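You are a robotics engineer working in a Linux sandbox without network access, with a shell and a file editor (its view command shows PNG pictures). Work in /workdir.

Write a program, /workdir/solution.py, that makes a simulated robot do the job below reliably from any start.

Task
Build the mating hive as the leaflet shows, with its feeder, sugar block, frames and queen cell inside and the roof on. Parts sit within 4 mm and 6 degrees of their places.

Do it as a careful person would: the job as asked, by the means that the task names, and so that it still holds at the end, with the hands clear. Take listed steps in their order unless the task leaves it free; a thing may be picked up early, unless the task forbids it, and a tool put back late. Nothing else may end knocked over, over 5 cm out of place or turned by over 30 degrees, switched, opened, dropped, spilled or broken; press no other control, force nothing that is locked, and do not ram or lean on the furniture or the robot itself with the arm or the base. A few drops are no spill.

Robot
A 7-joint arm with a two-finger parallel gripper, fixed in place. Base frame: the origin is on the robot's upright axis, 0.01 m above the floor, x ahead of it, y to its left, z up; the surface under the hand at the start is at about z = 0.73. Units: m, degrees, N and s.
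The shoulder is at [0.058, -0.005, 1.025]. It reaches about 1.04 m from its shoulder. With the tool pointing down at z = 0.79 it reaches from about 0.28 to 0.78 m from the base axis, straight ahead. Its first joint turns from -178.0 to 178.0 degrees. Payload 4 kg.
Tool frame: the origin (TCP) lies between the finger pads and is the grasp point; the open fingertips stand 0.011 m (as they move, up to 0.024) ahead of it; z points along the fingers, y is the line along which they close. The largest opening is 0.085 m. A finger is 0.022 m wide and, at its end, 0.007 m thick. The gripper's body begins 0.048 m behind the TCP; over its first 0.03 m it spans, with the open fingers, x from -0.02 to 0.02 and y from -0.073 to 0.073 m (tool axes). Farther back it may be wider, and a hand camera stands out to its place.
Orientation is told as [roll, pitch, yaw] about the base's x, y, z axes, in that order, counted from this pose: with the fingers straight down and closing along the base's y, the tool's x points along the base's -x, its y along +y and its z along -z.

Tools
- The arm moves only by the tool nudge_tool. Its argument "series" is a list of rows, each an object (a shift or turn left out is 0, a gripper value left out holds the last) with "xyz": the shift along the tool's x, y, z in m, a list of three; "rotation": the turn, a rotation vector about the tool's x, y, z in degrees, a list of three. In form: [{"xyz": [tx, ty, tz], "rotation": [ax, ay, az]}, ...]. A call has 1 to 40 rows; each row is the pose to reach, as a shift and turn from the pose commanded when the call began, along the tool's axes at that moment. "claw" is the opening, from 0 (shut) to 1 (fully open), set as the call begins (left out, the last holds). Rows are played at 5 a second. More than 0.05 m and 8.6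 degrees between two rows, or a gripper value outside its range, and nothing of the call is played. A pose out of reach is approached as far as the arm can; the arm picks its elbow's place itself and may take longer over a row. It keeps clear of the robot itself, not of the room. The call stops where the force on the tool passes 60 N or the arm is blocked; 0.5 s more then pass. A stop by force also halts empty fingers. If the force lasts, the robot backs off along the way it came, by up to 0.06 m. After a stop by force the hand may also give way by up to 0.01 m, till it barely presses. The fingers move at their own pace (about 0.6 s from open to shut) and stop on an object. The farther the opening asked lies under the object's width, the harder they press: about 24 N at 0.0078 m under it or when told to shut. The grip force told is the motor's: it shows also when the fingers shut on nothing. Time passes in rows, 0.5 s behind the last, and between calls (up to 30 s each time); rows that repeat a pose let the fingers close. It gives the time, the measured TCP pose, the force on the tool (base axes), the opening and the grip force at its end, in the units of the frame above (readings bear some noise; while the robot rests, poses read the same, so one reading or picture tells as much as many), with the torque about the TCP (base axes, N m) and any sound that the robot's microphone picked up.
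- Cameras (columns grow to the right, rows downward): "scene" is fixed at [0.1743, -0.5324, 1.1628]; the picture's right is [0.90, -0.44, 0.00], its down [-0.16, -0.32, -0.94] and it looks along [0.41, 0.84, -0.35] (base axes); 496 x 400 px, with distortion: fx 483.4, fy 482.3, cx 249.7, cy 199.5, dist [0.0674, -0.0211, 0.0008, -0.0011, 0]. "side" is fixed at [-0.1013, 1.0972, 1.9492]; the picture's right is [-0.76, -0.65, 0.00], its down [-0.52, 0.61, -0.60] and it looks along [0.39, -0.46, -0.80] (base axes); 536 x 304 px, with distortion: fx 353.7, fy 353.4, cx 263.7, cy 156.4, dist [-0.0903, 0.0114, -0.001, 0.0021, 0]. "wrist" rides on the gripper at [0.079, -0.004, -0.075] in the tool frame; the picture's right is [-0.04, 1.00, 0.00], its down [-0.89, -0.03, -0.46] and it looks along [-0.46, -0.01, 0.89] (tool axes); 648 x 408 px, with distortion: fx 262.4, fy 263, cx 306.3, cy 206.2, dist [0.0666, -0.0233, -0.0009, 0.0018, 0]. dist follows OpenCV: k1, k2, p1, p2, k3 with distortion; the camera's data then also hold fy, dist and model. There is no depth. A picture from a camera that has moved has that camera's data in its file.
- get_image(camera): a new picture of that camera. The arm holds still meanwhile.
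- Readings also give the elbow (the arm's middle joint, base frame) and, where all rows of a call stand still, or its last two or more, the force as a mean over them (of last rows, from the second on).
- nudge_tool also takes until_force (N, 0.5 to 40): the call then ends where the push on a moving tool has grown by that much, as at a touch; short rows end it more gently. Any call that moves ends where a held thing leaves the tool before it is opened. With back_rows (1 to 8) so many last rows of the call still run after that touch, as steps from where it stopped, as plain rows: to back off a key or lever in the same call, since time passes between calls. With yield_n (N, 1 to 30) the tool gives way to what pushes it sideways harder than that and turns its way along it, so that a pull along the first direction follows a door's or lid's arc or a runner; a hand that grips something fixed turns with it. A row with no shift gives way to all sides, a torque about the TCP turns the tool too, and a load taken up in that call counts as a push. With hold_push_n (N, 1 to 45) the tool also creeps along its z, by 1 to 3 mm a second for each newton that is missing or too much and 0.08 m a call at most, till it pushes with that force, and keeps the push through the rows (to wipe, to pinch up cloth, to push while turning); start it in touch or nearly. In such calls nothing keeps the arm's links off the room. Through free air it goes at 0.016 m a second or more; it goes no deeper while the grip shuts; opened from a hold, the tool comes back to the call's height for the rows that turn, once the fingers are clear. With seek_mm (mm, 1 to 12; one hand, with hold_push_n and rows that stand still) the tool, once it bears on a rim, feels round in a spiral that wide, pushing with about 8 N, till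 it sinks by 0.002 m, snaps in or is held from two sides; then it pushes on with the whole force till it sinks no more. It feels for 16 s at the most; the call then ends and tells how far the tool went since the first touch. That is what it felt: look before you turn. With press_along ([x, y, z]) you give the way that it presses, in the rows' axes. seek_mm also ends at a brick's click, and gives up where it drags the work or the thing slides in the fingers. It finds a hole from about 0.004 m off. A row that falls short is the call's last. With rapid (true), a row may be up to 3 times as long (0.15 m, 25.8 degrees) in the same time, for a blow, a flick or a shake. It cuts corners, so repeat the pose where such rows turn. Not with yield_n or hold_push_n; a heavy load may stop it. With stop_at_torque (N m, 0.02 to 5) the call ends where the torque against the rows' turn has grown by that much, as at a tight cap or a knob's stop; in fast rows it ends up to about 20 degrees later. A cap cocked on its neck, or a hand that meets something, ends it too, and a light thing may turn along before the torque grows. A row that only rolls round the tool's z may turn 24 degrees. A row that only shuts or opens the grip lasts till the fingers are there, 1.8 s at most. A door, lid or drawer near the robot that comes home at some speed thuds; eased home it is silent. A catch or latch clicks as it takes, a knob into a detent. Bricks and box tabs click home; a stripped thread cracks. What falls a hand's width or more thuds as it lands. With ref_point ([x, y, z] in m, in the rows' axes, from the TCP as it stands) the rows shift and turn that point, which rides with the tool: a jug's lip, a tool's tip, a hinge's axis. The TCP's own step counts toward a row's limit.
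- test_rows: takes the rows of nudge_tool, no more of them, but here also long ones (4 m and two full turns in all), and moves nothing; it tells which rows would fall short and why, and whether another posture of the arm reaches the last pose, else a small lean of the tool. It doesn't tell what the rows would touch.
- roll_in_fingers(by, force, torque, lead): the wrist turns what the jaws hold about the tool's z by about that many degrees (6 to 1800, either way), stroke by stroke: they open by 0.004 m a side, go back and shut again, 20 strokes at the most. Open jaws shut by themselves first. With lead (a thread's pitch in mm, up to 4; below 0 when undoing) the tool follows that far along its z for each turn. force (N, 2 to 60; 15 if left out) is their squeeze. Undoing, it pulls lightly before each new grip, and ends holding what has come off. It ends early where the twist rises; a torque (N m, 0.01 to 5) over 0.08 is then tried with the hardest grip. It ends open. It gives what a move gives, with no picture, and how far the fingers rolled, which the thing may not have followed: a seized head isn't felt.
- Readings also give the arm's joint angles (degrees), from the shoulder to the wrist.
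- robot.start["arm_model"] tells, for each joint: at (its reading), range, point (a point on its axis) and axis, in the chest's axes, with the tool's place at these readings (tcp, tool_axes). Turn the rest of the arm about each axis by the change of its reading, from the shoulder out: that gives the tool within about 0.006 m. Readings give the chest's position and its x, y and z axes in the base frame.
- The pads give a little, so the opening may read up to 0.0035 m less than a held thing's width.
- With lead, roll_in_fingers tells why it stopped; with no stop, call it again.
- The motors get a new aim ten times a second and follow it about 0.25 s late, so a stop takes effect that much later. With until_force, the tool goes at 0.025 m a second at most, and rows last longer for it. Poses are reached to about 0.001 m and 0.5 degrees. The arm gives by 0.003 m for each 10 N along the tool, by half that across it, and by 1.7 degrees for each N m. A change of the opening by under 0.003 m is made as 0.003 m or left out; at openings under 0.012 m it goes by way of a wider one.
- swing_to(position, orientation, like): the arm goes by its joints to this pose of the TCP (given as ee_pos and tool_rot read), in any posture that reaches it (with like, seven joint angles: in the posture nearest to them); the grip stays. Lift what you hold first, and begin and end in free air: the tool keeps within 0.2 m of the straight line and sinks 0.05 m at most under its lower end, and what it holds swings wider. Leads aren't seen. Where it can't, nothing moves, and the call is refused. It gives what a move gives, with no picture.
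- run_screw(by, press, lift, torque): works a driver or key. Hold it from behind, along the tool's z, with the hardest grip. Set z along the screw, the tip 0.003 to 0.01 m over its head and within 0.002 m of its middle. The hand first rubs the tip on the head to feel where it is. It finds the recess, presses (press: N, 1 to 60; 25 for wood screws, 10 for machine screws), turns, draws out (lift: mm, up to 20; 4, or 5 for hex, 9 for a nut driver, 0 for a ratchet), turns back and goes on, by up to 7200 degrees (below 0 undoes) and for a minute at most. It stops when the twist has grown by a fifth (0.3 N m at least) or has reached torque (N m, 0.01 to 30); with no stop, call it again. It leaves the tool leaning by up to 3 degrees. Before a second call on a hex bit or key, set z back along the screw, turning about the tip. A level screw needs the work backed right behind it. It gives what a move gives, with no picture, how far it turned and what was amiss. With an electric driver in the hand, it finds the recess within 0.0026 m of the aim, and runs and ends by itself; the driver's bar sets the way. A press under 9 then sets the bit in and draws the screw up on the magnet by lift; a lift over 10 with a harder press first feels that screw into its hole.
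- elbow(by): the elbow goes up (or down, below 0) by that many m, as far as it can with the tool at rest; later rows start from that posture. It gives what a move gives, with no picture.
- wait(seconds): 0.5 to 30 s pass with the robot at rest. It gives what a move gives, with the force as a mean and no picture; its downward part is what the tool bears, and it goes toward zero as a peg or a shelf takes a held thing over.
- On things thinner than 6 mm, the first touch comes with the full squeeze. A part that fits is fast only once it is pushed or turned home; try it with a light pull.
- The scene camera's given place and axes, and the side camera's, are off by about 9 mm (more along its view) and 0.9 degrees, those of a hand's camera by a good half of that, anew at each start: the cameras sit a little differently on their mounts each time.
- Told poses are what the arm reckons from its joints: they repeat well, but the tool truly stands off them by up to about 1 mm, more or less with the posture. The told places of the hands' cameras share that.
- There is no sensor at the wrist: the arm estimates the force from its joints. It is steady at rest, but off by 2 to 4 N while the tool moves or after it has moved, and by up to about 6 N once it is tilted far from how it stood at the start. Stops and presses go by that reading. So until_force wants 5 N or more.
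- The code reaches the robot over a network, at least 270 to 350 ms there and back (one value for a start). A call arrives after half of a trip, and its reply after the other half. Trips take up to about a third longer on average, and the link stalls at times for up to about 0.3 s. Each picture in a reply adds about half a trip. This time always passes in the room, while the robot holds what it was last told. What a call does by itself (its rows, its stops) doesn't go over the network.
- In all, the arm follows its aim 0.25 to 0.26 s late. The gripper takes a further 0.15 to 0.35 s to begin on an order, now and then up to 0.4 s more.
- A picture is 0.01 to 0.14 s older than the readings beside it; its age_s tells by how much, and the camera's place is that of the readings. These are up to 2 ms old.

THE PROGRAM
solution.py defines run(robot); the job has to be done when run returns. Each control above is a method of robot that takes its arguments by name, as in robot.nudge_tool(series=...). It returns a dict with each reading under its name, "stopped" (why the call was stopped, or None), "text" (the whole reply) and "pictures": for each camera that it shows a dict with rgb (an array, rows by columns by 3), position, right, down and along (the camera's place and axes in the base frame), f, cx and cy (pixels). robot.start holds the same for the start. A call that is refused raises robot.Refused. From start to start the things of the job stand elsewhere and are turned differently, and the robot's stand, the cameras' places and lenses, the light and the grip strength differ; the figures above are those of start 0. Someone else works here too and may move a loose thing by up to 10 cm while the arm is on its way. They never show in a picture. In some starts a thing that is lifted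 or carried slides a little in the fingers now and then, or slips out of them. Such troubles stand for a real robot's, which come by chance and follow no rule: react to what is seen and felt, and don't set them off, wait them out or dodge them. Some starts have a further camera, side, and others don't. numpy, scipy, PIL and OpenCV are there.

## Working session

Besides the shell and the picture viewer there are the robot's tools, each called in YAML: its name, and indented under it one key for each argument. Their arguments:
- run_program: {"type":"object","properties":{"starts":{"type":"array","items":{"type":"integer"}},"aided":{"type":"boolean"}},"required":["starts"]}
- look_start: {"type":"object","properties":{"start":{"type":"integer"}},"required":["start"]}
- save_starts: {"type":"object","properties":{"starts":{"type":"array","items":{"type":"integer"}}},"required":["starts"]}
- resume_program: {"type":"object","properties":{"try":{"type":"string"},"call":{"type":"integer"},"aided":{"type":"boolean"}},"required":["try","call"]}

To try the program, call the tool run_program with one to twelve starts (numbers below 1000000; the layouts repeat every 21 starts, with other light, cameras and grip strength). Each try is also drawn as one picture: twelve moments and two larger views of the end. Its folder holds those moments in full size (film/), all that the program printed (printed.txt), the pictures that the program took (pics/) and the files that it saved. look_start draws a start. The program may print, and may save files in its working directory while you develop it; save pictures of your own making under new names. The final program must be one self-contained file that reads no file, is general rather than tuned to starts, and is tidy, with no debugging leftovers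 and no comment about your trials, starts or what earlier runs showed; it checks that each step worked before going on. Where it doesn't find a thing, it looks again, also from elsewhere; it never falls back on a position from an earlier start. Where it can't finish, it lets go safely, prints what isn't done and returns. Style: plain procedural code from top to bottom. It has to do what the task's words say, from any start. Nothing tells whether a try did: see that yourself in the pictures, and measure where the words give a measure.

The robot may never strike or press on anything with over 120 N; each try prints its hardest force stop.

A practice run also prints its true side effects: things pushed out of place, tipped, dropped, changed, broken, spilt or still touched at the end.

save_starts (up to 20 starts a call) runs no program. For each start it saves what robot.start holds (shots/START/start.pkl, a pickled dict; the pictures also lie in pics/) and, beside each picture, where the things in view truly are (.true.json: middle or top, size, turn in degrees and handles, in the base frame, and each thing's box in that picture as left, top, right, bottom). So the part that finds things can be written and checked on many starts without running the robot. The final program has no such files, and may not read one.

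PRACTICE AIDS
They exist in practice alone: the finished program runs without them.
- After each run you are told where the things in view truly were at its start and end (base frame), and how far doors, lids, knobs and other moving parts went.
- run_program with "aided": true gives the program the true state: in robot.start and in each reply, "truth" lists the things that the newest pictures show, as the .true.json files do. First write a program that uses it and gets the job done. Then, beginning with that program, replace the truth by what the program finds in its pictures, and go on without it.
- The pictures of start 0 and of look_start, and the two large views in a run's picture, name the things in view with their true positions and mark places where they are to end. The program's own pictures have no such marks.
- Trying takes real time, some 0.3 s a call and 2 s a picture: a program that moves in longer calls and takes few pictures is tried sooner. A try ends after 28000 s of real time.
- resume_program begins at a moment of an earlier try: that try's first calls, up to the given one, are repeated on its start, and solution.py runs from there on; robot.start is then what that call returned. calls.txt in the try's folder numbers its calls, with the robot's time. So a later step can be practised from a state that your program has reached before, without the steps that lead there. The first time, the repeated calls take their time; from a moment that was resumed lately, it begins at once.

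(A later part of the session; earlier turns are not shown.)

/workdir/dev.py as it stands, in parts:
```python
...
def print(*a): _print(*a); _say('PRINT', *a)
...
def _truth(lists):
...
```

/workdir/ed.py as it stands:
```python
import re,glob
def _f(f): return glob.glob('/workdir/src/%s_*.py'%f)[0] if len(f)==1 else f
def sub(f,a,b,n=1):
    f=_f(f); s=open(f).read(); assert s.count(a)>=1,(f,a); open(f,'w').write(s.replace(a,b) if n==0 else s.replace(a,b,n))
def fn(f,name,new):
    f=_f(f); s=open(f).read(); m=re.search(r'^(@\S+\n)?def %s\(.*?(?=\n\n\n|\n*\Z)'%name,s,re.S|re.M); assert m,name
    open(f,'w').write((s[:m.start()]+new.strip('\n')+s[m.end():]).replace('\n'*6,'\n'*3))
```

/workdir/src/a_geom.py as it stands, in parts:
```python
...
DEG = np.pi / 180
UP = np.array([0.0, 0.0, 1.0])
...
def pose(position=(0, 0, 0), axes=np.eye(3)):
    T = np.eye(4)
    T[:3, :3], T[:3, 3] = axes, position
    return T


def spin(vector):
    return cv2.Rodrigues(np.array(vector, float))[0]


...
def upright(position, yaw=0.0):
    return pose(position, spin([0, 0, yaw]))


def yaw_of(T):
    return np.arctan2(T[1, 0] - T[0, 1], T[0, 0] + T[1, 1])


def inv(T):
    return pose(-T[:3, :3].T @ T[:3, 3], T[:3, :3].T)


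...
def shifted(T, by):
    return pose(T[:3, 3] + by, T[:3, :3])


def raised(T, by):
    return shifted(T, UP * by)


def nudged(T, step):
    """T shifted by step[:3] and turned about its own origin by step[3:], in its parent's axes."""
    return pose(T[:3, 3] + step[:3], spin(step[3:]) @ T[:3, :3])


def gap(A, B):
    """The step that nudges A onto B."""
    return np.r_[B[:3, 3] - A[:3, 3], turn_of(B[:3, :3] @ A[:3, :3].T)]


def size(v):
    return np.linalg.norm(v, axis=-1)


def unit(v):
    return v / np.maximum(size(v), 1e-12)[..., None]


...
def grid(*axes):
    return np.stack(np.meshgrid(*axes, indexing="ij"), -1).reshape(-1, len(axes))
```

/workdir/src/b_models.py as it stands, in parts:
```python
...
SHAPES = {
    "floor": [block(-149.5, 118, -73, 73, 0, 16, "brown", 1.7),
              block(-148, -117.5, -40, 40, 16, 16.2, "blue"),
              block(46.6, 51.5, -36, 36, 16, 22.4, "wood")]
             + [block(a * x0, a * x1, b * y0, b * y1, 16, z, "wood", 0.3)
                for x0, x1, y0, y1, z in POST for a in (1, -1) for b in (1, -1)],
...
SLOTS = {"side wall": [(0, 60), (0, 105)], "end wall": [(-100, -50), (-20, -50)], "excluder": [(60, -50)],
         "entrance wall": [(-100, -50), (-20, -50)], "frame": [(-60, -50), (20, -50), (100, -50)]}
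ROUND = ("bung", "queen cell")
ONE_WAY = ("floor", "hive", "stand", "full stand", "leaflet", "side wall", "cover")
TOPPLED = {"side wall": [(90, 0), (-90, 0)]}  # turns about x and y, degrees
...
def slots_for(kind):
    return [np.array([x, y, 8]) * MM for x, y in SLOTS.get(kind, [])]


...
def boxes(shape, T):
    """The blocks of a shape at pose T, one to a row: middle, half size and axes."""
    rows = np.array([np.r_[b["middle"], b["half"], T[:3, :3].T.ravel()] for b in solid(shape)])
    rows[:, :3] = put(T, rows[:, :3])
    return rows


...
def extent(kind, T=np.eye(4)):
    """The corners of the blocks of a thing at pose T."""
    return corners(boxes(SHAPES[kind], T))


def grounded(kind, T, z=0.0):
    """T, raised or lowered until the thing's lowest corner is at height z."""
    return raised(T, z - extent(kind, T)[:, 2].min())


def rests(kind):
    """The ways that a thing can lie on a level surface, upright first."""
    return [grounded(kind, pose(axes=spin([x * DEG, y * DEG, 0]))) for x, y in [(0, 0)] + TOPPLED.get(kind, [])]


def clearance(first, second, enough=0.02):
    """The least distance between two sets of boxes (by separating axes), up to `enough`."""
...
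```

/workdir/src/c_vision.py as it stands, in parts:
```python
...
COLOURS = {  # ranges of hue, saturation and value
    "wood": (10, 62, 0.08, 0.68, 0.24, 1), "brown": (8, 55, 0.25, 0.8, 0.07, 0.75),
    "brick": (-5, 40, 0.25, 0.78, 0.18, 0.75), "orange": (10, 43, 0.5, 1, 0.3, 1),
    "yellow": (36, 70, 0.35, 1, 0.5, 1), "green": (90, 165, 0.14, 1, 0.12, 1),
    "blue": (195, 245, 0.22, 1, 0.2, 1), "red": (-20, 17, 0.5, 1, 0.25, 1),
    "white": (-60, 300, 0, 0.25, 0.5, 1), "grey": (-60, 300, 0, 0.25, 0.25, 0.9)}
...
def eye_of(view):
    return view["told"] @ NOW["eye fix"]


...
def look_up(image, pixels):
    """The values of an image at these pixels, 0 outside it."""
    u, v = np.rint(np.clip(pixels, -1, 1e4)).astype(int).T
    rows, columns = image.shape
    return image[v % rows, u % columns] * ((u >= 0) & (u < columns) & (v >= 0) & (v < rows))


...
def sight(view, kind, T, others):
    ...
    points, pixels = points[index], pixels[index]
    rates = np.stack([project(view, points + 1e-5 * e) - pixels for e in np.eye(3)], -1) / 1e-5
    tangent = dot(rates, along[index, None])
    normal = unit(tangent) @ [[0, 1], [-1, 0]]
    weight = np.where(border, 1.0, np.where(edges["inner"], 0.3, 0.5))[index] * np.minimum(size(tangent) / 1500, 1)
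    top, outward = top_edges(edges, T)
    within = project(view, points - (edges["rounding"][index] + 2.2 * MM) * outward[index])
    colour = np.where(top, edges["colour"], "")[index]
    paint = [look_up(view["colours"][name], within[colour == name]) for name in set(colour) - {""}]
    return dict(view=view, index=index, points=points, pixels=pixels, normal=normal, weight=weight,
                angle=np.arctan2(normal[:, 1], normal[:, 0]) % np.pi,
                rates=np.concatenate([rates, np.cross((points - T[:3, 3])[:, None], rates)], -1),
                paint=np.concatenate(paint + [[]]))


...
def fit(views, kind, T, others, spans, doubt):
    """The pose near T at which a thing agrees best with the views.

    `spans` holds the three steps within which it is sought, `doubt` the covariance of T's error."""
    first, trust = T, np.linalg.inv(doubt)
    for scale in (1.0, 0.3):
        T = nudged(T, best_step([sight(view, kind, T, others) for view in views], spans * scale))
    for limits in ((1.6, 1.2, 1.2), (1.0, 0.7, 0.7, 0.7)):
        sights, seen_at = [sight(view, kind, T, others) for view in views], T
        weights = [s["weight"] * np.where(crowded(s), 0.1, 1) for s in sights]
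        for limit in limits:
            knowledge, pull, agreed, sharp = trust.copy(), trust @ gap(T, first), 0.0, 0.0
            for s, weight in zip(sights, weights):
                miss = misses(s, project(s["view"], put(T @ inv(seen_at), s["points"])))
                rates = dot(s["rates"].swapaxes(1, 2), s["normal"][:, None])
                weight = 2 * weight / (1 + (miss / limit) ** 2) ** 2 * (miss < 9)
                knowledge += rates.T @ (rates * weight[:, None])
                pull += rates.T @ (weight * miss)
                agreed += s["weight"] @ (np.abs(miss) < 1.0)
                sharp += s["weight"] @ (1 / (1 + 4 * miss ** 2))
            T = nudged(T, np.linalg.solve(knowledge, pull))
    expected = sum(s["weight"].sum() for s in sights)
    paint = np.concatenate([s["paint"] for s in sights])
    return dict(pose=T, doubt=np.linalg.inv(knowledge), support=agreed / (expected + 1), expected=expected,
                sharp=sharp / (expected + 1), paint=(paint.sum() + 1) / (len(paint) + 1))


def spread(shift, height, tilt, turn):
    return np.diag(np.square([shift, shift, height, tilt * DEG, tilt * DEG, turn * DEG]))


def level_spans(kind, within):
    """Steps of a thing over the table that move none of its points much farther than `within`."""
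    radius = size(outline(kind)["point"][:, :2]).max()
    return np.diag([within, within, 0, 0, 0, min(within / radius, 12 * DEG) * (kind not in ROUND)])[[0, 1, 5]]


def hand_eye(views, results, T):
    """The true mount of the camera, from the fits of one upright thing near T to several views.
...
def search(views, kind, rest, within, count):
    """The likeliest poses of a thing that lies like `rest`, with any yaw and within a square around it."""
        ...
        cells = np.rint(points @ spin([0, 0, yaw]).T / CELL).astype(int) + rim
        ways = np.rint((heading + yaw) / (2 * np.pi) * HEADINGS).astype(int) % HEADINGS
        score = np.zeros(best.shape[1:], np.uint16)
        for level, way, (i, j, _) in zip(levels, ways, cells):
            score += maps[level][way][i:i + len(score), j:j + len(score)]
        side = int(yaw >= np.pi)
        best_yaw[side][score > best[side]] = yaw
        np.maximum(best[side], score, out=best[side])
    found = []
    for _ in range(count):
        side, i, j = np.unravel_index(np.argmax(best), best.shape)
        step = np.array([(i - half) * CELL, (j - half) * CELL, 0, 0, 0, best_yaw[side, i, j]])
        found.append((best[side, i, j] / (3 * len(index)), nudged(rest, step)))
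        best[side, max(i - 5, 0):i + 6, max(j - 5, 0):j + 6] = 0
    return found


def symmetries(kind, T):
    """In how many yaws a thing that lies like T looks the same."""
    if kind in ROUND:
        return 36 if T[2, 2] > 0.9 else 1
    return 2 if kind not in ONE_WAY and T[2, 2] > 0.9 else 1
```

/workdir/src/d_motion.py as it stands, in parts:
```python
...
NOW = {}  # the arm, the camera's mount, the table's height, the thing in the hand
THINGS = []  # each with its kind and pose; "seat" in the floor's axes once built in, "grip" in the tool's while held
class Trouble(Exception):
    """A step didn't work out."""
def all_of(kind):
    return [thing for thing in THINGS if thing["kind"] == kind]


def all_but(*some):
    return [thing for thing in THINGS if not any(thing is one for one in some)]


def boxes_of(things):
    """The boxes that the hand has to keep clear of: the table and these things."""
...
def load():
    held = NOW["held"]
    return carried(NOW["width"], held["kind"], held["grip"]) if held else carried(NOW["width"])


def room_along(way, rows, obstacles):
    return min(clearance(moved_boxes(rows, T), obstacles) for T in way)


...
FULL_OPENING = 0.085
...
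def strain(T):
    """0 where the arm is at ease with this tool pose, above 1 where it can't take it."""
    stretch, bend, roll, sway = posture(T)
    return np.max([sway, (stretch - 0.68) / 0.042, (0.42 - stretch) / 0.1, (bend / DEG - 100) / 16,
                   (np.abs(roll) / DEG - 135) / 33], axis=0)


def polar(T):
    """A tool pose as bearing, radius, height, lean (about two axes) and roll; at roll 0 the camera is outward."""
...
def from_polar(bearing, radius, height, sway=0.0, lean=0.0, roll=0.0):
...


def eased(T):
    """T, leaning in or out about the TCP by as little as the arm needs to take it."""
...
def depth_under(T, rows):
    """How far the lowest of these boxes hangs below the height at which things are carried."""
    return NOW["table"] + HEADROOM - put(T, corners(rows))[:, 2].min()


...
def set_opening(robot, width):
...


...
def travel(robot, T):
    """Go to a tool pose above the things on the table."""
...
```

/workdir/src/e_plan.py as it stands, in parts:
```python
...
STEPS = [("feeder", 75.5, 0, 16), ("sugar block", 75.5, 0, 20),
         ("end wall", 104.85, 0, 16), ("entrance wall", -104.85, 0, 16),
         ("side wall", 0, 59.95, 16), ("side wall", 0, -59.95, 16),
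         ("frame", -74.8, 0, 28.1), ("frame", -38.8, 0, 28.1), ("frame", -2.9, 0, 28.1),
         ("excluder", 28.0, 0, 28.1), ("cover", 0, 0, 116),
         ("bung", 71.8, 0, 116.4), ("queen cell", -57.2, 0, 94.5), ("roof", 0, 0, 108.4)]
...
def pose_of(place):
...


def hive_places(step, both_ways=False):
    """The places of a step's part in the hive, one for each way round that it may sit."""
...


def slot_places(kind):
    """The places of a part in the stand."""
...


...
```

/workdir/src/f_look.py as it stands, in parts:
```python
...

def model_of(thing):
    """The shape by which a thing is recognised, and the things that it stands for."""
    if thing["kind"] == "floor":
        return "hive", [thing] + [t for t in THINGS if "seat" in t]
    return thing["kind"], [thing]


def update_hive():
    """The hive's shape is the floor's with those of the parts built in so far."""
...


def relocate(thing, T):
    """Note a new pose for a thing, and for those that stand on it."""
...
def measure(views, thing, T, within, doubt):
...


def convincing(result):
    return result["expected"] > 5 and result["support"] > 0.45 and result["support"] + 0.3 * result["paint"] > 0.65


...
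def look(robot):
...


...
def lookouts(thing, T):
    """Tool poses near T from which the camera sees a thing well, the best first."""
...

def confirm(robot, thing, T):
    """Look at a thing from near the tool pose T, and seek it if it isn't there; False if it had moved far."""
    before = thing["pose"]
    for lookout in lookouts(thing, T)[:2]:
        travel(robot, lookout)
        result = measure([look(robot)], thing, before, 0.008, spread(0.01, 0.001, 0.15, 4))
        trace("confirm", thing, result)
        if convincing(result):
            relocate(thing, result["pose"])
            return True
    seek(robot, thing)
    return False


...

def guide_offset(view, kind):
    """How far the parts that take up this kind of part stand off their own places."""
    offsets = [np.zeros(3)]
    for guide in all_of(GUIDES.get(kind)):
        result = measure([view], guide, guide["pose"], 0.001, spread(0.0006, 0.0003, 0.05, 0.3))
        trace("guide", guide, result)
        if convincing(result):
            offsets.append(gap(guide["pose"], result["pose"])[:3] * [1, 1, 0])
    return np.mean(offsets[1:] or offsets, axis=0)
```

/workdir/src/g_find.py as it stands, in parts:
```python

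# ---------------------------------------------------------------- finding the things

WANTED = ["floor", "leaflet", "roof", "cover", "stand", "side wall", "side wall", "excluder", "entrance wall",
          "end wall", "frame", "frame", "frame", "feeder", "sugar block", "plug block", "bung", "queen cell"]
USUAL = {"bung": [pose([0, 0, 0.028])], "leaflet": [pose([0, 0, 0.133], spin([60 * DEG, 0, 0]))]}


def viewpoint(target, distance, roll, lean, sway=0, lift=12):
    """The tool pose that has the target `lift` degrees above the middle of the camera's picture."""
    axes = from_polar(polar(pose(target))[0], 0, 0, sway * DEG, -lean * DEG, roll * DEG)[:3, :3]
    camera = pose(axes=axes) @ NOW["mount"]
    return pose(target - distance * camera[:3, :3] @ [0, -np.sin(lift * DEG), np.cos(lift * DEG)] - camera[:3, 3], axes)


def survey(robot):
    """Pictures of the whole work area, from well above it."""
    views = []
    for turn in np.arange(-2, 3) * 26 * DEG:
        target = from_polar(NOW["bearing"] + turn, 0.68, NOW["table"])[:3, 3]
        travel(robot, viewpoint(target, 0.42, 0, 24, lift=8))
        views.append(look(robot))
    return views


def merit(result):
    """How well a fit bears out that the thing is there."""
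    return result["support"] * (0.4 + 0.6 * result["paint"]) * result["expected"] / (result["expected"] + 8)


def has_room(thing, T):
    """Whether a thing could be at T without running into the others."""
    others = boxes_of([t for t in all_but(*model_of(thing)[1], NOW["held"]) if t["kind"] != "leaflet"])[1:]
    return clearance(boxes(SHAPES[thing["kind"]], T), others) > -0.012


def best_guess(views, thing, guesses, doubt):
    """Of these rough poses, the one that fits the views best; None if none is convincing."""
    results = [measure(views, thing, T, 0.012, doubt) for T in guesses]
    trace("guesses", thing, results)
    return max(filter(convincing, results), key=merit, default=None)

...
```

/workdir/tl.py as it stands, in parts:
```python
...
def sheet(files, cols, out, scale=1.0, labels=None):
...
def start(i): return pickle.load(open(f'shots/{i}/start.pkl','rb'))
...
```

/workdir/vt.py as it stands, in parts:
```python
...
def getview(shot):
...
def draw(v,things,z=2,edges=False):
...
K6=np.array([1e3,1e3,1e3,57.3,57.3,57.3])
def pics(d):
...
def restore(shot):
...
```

```bash
cd /workdir && cp -r src /tmp/src_bak1 && python - <<'E'
from ed import *
sub('c','''        found.append((best[side, i, j] / (3 * len(index)), nudged(rest, step)))
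        best[side, max(i - 5, 0):i + 6, max(j - 5, 0):j + 6] = 0''','''        found.append((best[side, i, j] / (3 * len(index)), nudged(rest, step)))
        best[side, max(i - apart, 0):i + apart + 1, max(j - apart, 0):j + apart + 1] = 0''')
sub('c','''    found = []
    for _ in range(count):''','''    found, apart = [], max(5, rim // 5)
    for _ in range(count):''')
s=open('src/f_look.py').read()
head=s[:s.index('def confirm(')]
tail='''def near(A, B, shift, turn):
    step = gap(A, B)
    return size(step[:3]) < shift and size(step[3:]) < turn * DEG


def confirm(robot, thing, T):
    """Look at a thing from near the tool pose T, and seek it if it isn't there; False if it had moved."""
    before, shown = thing["pose"], False
    for lookout in lookouts(thing, T)[:2]:
        travel(robot, lookout)
        views = [look(robot)]
        results = [measure(views, thing, guess, 0.008, RESTING) for guess in both_ways(thing, before)]
        if merit(results[0]) < 0.7 and thing["kind"] != "floor":
            results += sweep(views, thing, [before], 0.12, RESTING)
        result = max(results, key=lambda r: merit(r) + 0.03 * (r is results[0]))
        trace("confirm", thing, result)
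        shown = shown or result["expected"] > 40
        if convincing(result):
            relocate(thing, result["pose"])
            break
    else:
        if shown or not NOW["held"]:
            seek(robot, thing)
    return near(before, thing["pose"], 0.012, 180 if thing["kind"] in ROUND else 10)


def track(view, thing):
    """Correct a thing's pose a little by a close view; False if the view shows that it isn't there."""
    result = measure([view], thing, thing["pose"], 0.002, spread(0.0015, 0.0007, 0.12, 0.8))
    trace("track", thing, result)
    if convincing(result):
        relocate(thing, result["pose"])
    return result["expected"] < 30 or result["support"] > 0.3


'''+s[s.index('def guide_offset('):]
head=head.replace('''def model_of(thing):''','''RESTING = spread(0.01, 0.001, 0.15, 4)
ROUGH = spread(0.01, 0.008, 1, 3)
FREE = spread(0.01, 0.01, 8, 8)


def model_of(thing):''').replace('''def convincing(result):''','''def measure_freely(views, thing, T):
    """Fit a thing that may stand higher or lower than at T, or lean."""
    name, group = model_of(thing)
    for spans in (np.diag([0, 0, 0.012, 12 * DEG, 12 * DEG, 0])[2:5], np.eye(6)[:3] * 0.008, level_spans(name, 0.003)):
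        result = fit(views, name, T, all_but(*group), spans, FREE)
        T = result["pose"]
    return result


def both_ways(thing, T):
    """T, and T turned end for end if the thing looks nearly the same that way."""
    return [T] + [T @ upright((0, 0, 0), np.pi)] * (thing["kind"] in ("side wall", "cover"))


def merit(result):
    """How well a fit bears out that the thing is there."""
    return result["support"] * (0.4 + 0.6 * result["paint"]) * result["expected"] / (result["expected"] + 8)


def convincing(result):''')
open('src/f_look.py','w').write(head+tail)
sub('c','''    paint = [look_up(view["colours"][name], within[colour == name]) for name in set(colour) - {""}]
''','''    paint = {name: look_up(view["colours"][name], within[colour == name]) for name in set(colour) - {""}}
''')
sub('c','''                paint=np.concatenate(paint + [[]]))''','''                paint=paint)''')
sub('c','''    paint = np.concatenate([s["paint"] for s in sights])
''','''    paint = [np.concatenate([s["paint"].get(name, []) for s in sights]) for name in COLOURS]
    right, asked = (sum(count(hits) / (len(hits) + 30) for hits in paint) for count in (np.sum, len))
''')
sub('c','paint=(paint.sum() + 1) / (len(paint) + 1))','paint=(right + 0.03) / (asked + 0.03))')
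open('src/g_find.py','w').write('''

# ---------------------------------------------------------------- finding the things

WANTED = ["roof", "cover", "leaflet", "stand", "side wall", "side wall", "entrance wall", "end wall",
          "feeder", "sugar block", "plug block", "bung", "queen cell"]
STANDS_AT = dict.fromkeys(SLOTS, 0.008) | {"bung": 0.028}  # heights over the table at which parts are kept
LEDGES = (0.012, 0.04, 0.075, 0.115)  # heights of things that a part may fall onto


def viewpoint(target, distance, roll, lean, sway=0, lift=12):
    """The tool pose that has the target `lift` degrees above the middle of the camera's picture."""
    axes = from_polar(polar(pose(target))[0], 0, 0, sway * DEG, -lean * DEG, roll * DEG)[:3, :3]
    camera = pose(axes=axes) @ NOW["mount"]
    return pose(target - distance * camera[:3, :3] @ [0, -np.sin(lift * DEG), np.cos(lift * DEG)] - camera[:3, 3], axes)


def work_spot(radius=0.6, turn=0.0):
    """A point of the table, told from the middle of the work area."""
    return from_polar(NOW["bearing"] + turn * DEG, radius, NOW["table"])[:3, 3]


def survey(robot, radius=0.68, distance=0.42, lean=24):
    """Pictures of the whole work area, from well above it."""
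    views = []
    for turn in range(-52, 53, 26):
        travel(robot, eased(viewpoint(work_spot(radius, turn), distance, 0, lean, lift=8)))
        views.append(look(robot))
    return views


def look_around(robot, target, distance, count):
    """Pictures of a point from several sides, from about this far."""
    rows, obstacles, views = load(), boxes_of(all_but(NOW["held"])), []
    angles = grid(np.arange(-count, count + 1) * 26, np.arange(-18, 46, 9), np.arange(-24, 25, 12))
    for far in distance + np.arange(6) * 0.04:
        tools = np.array([viewpoint(target, far, *a) for a in angles])
        usable = [k for k in np.flatnonzero((strain(tools) < 0.7) & (size(angles[:, 1:]) < 46))
                  if depth_under(tools[k], rows) < -0.02 and room_along([tools[k]], rows, obstacles) > 0.019]
        if len(usable) > 10 * count:
            break
    if not usable:
        raise Trouble("the camera can't get a view")
    angles, chosen = angles[usable] * [0.3, 1, 1], [0]
    while len(chosen) < count:
        chosen.append(np.argmax(size(angles[:, None] - angles[chosen]).min(1)))
    for k in sorted(chosen, reverse=bool(polar(NOW["aim"])[5] > 0)):
        travel(robot, tools[usable[k]])
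        views.append(look(robot))
    return views


def has_room(thing, T):
    """Whether a thing could be at T without running into the others."""
    rows = boxes(SHAPES[thing["kind"]], T)
    return all(clearance(rows, boxes(SHAPES[t["kind"]], t["pose"])) > (-0.002 if t["kind"] == thing["kind"] else -0.012)
               for t in all_but(*model_of(thing)[1], NOW["held"]) if "lost" not in t)


def sweep(views, thing, poses, within, doubt):
    """Search the views for a thing that lies like one of these poses, with any yaw and within a square around it."""
    groups, count = ([views], 24) if thing["kind"] == "leaflet" else ([[view] for view in views], 3)
    found = [(score, T, group) for group in groups for rest in poses
             for score, T in search(group, model_of(thing)[0], rest, within, count) if has_room(thing, T)]
    found, guesses = sorted(found, key=lambda f: -f[0])[:5 + count + 2 * len(poses)], []
    for result in sorted((measure(group, thing, T, 0.01, doubt) for _, T, group in found), key=merit, reverse=True):
        if merit(result) > 0.2 and not any(near(T, result["pose"], 0.006, 20) for T in guesses):
            guesses += both_ways(thing, result["pose"])
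    results = [measure(views, thing, T, 0.01, doubt) for T in guesses[:3 + len(poses)]]
    return [result for result in results if has_room(thing, result["pose"])]


def recognise(views, thing, middle, within):
    """The best fit of a thing around a point of the table, however it lies; None if the views don't show it."""
    kind = thing["kind"]
    lying = [shifted(rest, middle) for rest in rests(kind)]
    places = slot_places(kind) + [p for step in STEPS if step[0] == kind for p in hive_places(step)[:1]]
    twins = [t["pose"] for t in all_but(thing) if t["kind"] == kind]
    results = [measure(views, thing, pose_of(p), 0.006, RESTING) for p in places
               if not any(near(T, pose_of(p), 0.018, 181) for T in twins)]
    stages = [([raised(lying[0], STANDS_AT.get(kind, 0))], RESTING), (lying[kind not in STANDS_AT:], RESTING),
              ([raised(T, z) for T in lying for z in LEDGES] * ("lost" in thing and kind in TOPPLED), FREE)]
    for poses, doubt in stages:
        results = sorted(results + sweep(views, thing, poses, within, doubt), key=merit, reverse=True)
        if results and merit(results[0]) > 0.62:
            break
    if "lost" in thing and kind in TOPPLED:
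        results += [dict(measure_freely(views, thing, r["pose"]), leaning=True) for r in results[:4]]
    trace("guesses", thing, results)
    return max(filter(convincing, results), key=lambda r: merit(r) - 0.08 * ("leaning" in r), default=None)


def as_fallen(kind, T, start):
    """Of the poses that look like T, the one that a part falling from the pose `start` most likely took."""
    if kind in ROUND and abs(T[2, 2]) < 0.9:
        return T @ upright((0, 0, 0), np.arctan2(T[2, 1], T[2, 0]))
    if kind != "sugar block":
        return T
    middle = pose(extent(kind).mean(0))
    away = UP + 0.3 * unit(gap(start, T @ middle)[:3] * [1, 1, 0])
    return max((T @ middle @ pose(axes=spin([k * np.pi / 2, 0, 0])) @ inv(middle) for k in range(4)),
               key=lambda P: P[:3, 2] @ away)


def seek(robot, thing):
    """Find a thing that isn't where it was: first around that place, then all over the table."""
    thing["lost"] = True
    middle = np.r_[thing["pose"][:2, 3], NOW["table"]]
    result = recognise(look_around(robot, middle + 0.04 * UP, 0.32, 3), thing, middle, 0.22)
    if not result:
        result = recognise(survey(robot), thing, work_spot(), 0.7)
    if not result:
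        raise Trouble(f"the {thing['kind']} isn't to be seen")
    trace("sought", thing, result)
    relocate(thing, as_fallen(thing["kind"], result["pose"], thing["pose"]))
    del thing["lost"]


def missing():
    return [kind for k, kind in enumerate(WANTED) if WANTED[:k + 1].count(kind) > len(all_of(kind))]


def discover(views, kind):
    """Add a thing of this kind to those known, if the views show one; the stand is known by the parts in it."""
    result = recognise(views, dict(kind="full stand" if kind == "stand" else kind), work_spot(), 0.7)
    if result:
        THINGS.append(dict(kind=kind, pose=result["pose"]))
    if result and kind == "stand":
        THINGS.extend(dict(kind=part, pose=result["pose"] @ pose(slot))
                      for part in ("frame", "excluder") for slot in slots_for(part))


def calibrate(views, floor):
    """Find how the camera sits on the hand, and the table's height, from views of the hive's floor."""
    T = floor["pose"]
    for depths in (np.arange(-3, 4) * 0.008, [0]):
        results = [max((measure([view], floor, shifted(T, depth * eye_of(view)[:3, 2]), 0.012, ROUGH)
                        for depth in depths), key=merit) for view in views]
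        good = [k for k, result in enumerate(results) if merit(result) > 0.45 and result["expected"] > 100]
        if len(good) < 4:
            return False
        NOW["eye fix"], T, discord = hand_eye([views[k] for k in good], [results[k] for k in good], T)
    trace("calibrated", results, discord, T)
    floor["pose"], NOW["table"] = T, T[2, 3]
    return discord < 2.5


def find_everything(robot):
    """Look the table over, from farther and nearer, until all things of the job are known."""
    scene = robot.start["pictures"]["scene"]
    middle = scene["position"] + np.array(scene["along"]) * (0.8 - scene["position"][2]) / scene["along"][2]
    NOW["bearing"], views = polar(pose(middle))[0], []
    update_hive()
    move(robot, [raised(NOW["aim"], 0.08)])
    unwind(robot, from_polar(NOW["bearing"] - 52 * DEG, 0.5, 1.1))
    set_opening(robot, FULL_OPENING)
    for radius, distance, lean in ((0.68, 0.42, 24), (0.5, 0.36, 10), (0.75, 0.42, 36)):
        views += survey(robot, radius, distance, lean)
        if not THINGS:
            floor, levels = dict(kind="floor"), [pose(work_spot() + z * UP) for z in (-0.015, 0, 0.015)]
            for result in sorted(sweep(views, floor, levels, 0.7, ROUGH), key=merit)[-1:]:
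                trace("floor", result)
                floor["pose"] = result["pose"]
                views += look_around(robot, floor["pose"][:3, 3] + 0.06 * UP, 0.27, 5)
                if calibrate(views, floor):
                    THINGS.append(floor)
                else:
                    NOW["eye fix"] = np.eye(4)
        for kind in missing() if THINGS else []:
            discover(views, kind)
        if not missing():
            break
    trace("known")
    if lacking := set(missing()) - {"leaflet", "plug block"}:
        raise Trouble("not to be seen: " + ", ".join(sorted(lacking)))
    footprints = np.concatenate([extent(t["kind"], t["pose"]) for t in THINGS if t["kind"] != "leaflet"])
    NOW["table edges"] = ConvexHull(footprints[:, :2]).equations
''')
sub('b','''    return [grounded(kind, pose(axes=spin([x * DEG, y * DEG, 0]))) for x, y in [(0, 0)] + TOPPLED.get(kind, [])]''','''    turns = [(60 if kind == "leaflet" else 0, 0)] + TOPPLED.get(kind, [])
    return [grounded(kind, pose(axes=spin([x * DEG, y * DEG, 0]))) for x, y in turns]''')
E
cat > d1.py <<'E'
exec(open('vt.py').read())
np.set_printoptions(precision=1,floatmode='fixed')
exec(open('dev.py').read().split('_KIND=')[1].split('class _Log')[0].join(['_KIND=','']))
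LEAF=pickle.load(open('leaf.pkl','rb')); S={}; out=[]
def trace(w,*a):
    if w=='guesses':
        k=a[0]['kind']; R=a[1]; b=max(R,key=merit,default=None)
        if b is None or not convincing(b): out.append('MISS %s %s'%(k,['%.2f/%d/%.2f'%(r['support'],r['expected'],r['paint']) for r in R[:2]])); return
        o=[merit(r) for r in R if size(r['pose'][:3,3]-b['pose'][:3,3])>0.02 and k!='side wall']; f=[merit(b)-merit(r) for r in R if k in ONE_WAY and size(gap(r['pose'],b['pose'])[3:])>2 and size(r['pose'][:3,3]-b['pose'][:3,3])<0.02]
        S.setdefault(k,[]).append([b['support'],b['paint'],merit(b),min(f+[1]),max(o+[0])])
    if w=='floor': out.append('floor %.2f'%merit(a[0]))
    if w=='calibrated': out.append('cal %s %.1f'%(' '.join('%d'%(100*merit(r)) for r in a[0]),a[1]))
def err(t,TT):
    c=[q for q in TT if q['kind']==t['kind']]
    if not c: return None
    q=min(c,key=lambda q:size(q['pose'][:3,3]-t['pose'][:3,3])); g=gap(q['pose'],t['pose'])*K6
    s=360/symmetries(t['kind'],np.eye(4)); a=0 if t['kind'] in ROUND else (np.degrees(yaw_of(t['pose']@inv(q['pose'])))+s/2)%s-s/2
    return np.r_[g[:3],a]
class Rb: pass
def move(*a): pass
unwind=set_opening=move
for d in sys.argv[1:]:
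    P=pics(d); n=int(d.split('start')[1])%21; TT=_truth([[LEAF[n]] if n in LEAF else [],P[1]['start'].get('truth')]+[p['truth'] for p in P[1:11]])
    THINGS[:]=[]; NOW.update({'mount':P[1]['mount'],'eye fix':np.eye(4),'table':0.73,'held':None,'aim':np.eye(4)})
    V=[getview(p) for p in P[1:11]]; Q=[V[:5],[],[]]; Rb.start=P[1]['start']; out[:]=[]; t0=time.time()
    survey=lambda *a: Q.pop(0); look_around=lambda *a: V[5:]
    try: find_everything(Rb)
    except Trouble as e: out.append(str(e))
    for t in THINGS:
        e=err(t,TT)
        if e is not None and (size(e[:3])>(3.5 if t['kind']!='leaflet' else 10) or abs(e[3])>2): out.append('%s %s'%(t['kind'],e))
    print(d[5:],'%.0fs'%(time.time()-t0),' | '.join(out),flush=True)
for k,v in S.items(): v=np.array(v)*100; print(k,v.min(0)[:4].astype(int),'rival',int(v.max(0)[4]),end='; ')
E
(python d1.py runs/012_start5 runs/012_start7 > /tmp/a.txt 2>&1 &  python d1.py runs/012_start9 runs/012_start11 > /tmp/b.txt 2>&1; wait); cat /tmp/a.txt; echo; cat /tmp/b.txt
```

```text
012_start5 77s floor 0.74 | cal 0 81 85 76 76 89 85 79 85 80 1.1 | leaflet [-343.5 -698.0   -5.5  -89.9]
012_start7 77s floor 0.46 | cal 74 81 85 77 28 85 80 85 85 79 0.5
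roof [ 89  98  86 100] rival 28; cover [83 97 81 11] rival 67; leaflet [ 59  74  49 100] rival 52; full stand [ 74  95  72 100] rival 36; side wall [81 99 78 17] rival 0; entrance wall [ 79  90  71 100] rival 36; end wall [ 85 100  81 100] rival 37; feeder [ 89  84  78 100] rival 12; sugar block [ 78 100  76 100] rival 45; plug block [ 84  89  79 100] rival 25; bung [ 73  94  68 100] rival 9; queen cell [ 68  82  56 100] rival 15; 
012_start9 79s floor 0.53 | cal 59 74 81 74 60 81 76 85 83 83 0.8
012_start11 74s floor 0.52 | cal 45 83 78 85 62 80 80 82 84 81 0.6
roof [ 87  99  86 100] rival 26; cover [78 99 77 14] rival 13; leaflet [ 88  82  78 100] rival 48; full stand [ 76  93  73 100] rival 37; side wall [78 98 76  8] rival 0; entrance wall [ 85  90  76 100] rival 34; end wall [ 84  99  78 100] rival 33; feeder [ 87  92  83 100] rival 30; sugar block [ 94  96  90 100] rival 49; plug block [ 80  79  71 100] rival 15; bung [ 73 100  71 100] rival 14; queen cell [ 71 100  63 100] rival 8; 
```

```bash
cd /workdir && python - <<'E'
from ed import *
sub('g','''            floor, levels = dict(kind="floor"), [pose(work_spot() + z * UP) for z in (-0.015, 0, 0.015)]
            for result in sorted(sweep(views, floor, levels, 0.7, ROUGH), key=merit)[-1:]:
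                trace("floor", result)
                floor["pose"] = result["pose"]
                views += look_around(robot, floor["pose"][:3, 3] + 0.06 * UP, 0.27, 5)
                if calibrate(views, floor):
                    THINGS.append(floor)
                else:
                    NOW["eye fix"] = np.eye(4)
''','''            views += find_floor(robot, views)
''')
sub('g','''def find_everything(robot):''','''def find_floor(robot, views):
    """Find the hive's floor in these views and set the camera right by it; gives the further views taken."""
    floor, levels = dict(kind="floor"), [pose(work_spot() + z * UP) for z in (-0.008, 0.012)]
    results = [result for view in views for result in sweep([view], floor, levels, 0.6, ROUGH)]
    if not results:
        return []
    trace("floor", max(results, key=lambda r: merit(r) * min(r["expected"], 250)))
    floor["pose"] = max(results, key=lambda r: merit(r) * min(r["expected"], 250))["pose"]
    closer = look_around(robot, floor["pose"][:3, 3] + 0.06 * UP, 0.27, 5)
    if calibrate(views + closer, floor):
        THINGS.append(floor)
    else:
        NOW["eye fix"] = np.eye(4)
    return closer


def find_everything(robot):''')
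E
cat > t.py <<'E'
exec(open('vt.py').read())
exec(open('dev.py').read().split('_KIND=')[1].split('class _Log')[0].join(['_KIND=','']))
np.set_printoptions(precision=0)
ims=[]; LEAF=pickle.load(open('leaf.pkl','rb'))
for n in (5,):
    d='runs/012_start%d'%n
    P=pics(d); restore(P[11]); V=[getview(p) for p in P[1:11]]; NOW['held']=None
    if not all_of('leaflet'): THINGS+=_truth([[LEAF[n]]])
    L=all_of('leaflet')[0]; sc=P[1]['start']['pictures']['scene']; S=all_of('stand')[0]
    NOW.update(bearing=polar(pose(sc['position']+np.array(sc['along'])*(0.8-sc['position'][2])/sc['along'][2]))[0])
    print(*['%.1f %s'%(s,(gap(L['pose'],T)*K6)[[0,1,5]]) for s,T in search(V,'leaflet',shifted(rests('leaflet')[0],work_spot()),0.7,40)])
    tl.sheet([draw(V[k],[L],1) for k in (1,2,5,6,7,8)],3,'v/a.png',0.6)
E
python t.py | tr -s ' '
```

```text
4.3 [-602. -395. -180.] 4.2 [-605. -347. -180.] 4.1 [-599. -443. -180.] 4.0 [-608. -299. -180.] 3.9 [-614. -233. -180.] 3.8 [-617. -185. -180.] 3.6 [-596. -491. -180.] 3.5 [-620. -137. -180.] 3.3 [-2. 1. -0.] 3.2 [-623. -89. -180.] 3.2 [ 1. -47. -0.] 3.0 [-593. -539. 179.] 3.0 [-626. -41. -180.] 2.9 [-632. 34. -180.] 2.8 [-635. 82. -180.] 2.8 [ 4. -95. -0.] 2.8 [-5. 49. -0.] 2.8 [-638. 130. -180.] 2.6 [-134. -20. 179.] 2.5 [-590. -587. 179.] 2.5 [ 7. -143. -0.] 2.5 [-641. 178. -180.] 2.4 [-137. 28. 179.] 2.4 [-8. 97. -0.] 2.3 [-131. -68. 179.] 2.2 [-644. 226. 179.] 2.2 [ 10. -191. -0.] 2.1 [-128. -116. 179.] 2.0 [-587. -635. 179.] 2.0 [-11. 145. -0.] 2.0 [-140. 76. 179.] 2.0 [-650. 283. -180.] 1.9 [-185. -476. -12.] 1.9 [-125. -164. 179.] 1.9 [-179. -425. -13.] 1.9 [-653. 331. -180.] 1.9 [-374. -695. -90.] 1.9 [-170. -374. -13.] 1.8 [-326. -692. -90.] 1.8 [-422. -698. -90.]
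```

View /workdir/v/a.png

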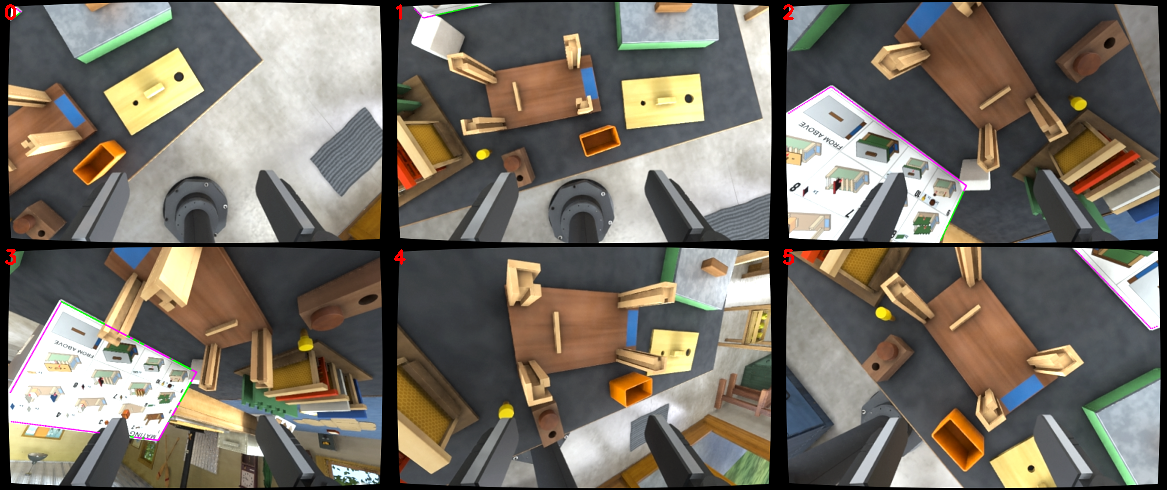

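```bash
cd /workdir && cat >> t.py <<'E'
print()
print([(k,t['size']) for k,t in LEAF.items()][:6])
np.set_printoptions(precision=1)
fl=all_of('floor')[0]
def trace(*a): pass
NOW['eye fix']=np.eye(4); calibrate(V,fl)
for D in (RESTING,ROUGH,FREE):
    r=measure(V,L,L['pose'],0.01,D); print(r['support'],r['expected'],r['paint'],gap(L['pose'],r['pose'])*K6)
for v in V:
    r=measure([v],L,L['pose'],0.01,RESTING); print('%.2f %d %.2f'%(r['support'],r['expected'],r['paint']),gap(L['pose'],r['pose'])*K6)
print(rests('leaflet')[0][2,3], L['pose'][2,3]-NOW['table'])
E
python t.py | tail -n +2
```

```text
[(0, [0.42, 0.193, 0.265]), (1, [0.42, 0.193, 0.265]), (10, [0.42, 0.193, 0.265]), (11, [0.42, 0.193, 0.265]), (13, [0.42, 0.193, 0.265]), (3, [0.42, 0.193, 0.265])]
0.5748366423556678 550.4699616710554 0.9691558997909455 [-2.5 -2.7 -0.3  0.  -0.1  0.1]
0.5686531595776584 548.6268209806165 0.9679002155271244 [-2.5 -2.7 -0.6 -0.  -0.4  0. ]
0.5694549909782979 548.6210501360723 0.9690466364011556 [-2.5 -2.7 -0.6 -0.  -0.4  0. ]
0.00 0 1.00 [ 0.  0.  0. -0.  0. -0.]
0.88 7 1.00 [-2.4 -2.6 -0.   0.   0.  -0.3]
0.92 22 1.00 [-2.9 -2.3 -0.  -0.   0.  -0.2]
0.96 44 1.00 [-2.8 -1.4 -0.  -0.   0.  -0.1]
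0.78 25 0.98 [-2.3 -1.9 -0.  -0.   0.   0.2]
0.91 98 0.95 [ 6.3  5.3 -1.4 -0.   0.   0.2]
0.91 172 0.89 [-7.1 -1.8  0.7 -0.4 -0.1 -1.5]
0.00 0 1.00 [ 0.  0.  0. -0.  0. -0.]
0.95 44 1.00 [-0.9 -1.7 -0.  -0.   0.  -0.4]
0.76 136 0.97 [-2.7 -3.8 -0.3  0.  -0.   0.4]
0.13010477246198912 0.1330994634145436
```

```bash
cd /workdir && for d in runs/012_*; do echo $d $(awk '/PLAN/{printf "| %s ", substr($4,3,3)} /lowered/{printf "%s%s ", $5, ($6=="STOP"?"!":"")}' $d/trace.txt | cut -c1-620); done
```

```text
runs/012_start11 | fee 2.6 0.7 | sug 41.2 0.7 | end 87.5 1.0! | ent | ent 87.4 0.7 | sid 88.7 0.9 | sid 88.6 0.1 | fra 75.5 -0.1 | fra 75.7 0.7 | fra 75.9 -0.3 | exc 76.0 0.1 | cov 0.8 0.2 | bun 3.9 3.9 -1.0 | bun
runs/012_start5 | fee 2.3 2.4 | sug | sug 1.2 1.1 | sug 40.7 0.3! | end 9.6 8.8! 8.8! 8.4! 8.3! 8.2! 8.2! 5.4! 5.6! 5.8! 6.2!
runs/012_start7 | fee | sug 42.2 -0.2 | end 93.0 2.8! | ent 88.3 0.7 | sid | sid 88.4 -0.5 | sid 88.2 -0.8 | sid 87.1 -0.2 | fra 75.3 -0.9 | fra 75.5 -0.4 | fra 75.6 -0.1 | exc 75.8 0.5 | cov 2.1 0.4 | bun 3.4 3.2! 0.4! | bun 1.5
runs/012_start9 | fee 2.3 0.6 | sug 41.9 0.1 | end 87.8 0.9 | ent 88.9 0.6 | sid 87.4 0.3 | sid 90.4 70.5! 72.5! 65.2! 57.6! 50.3! 55.9! 52.8! 49.7! 56.3! 64.1! 16.7 14.4 2.8 | sid 8.8 -0.5 | sid 89.7 62.9! 58.5! 52.3! 40.6! 40.9! 29.9! 33.6! 18.6! 16.4! 20.0!
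```

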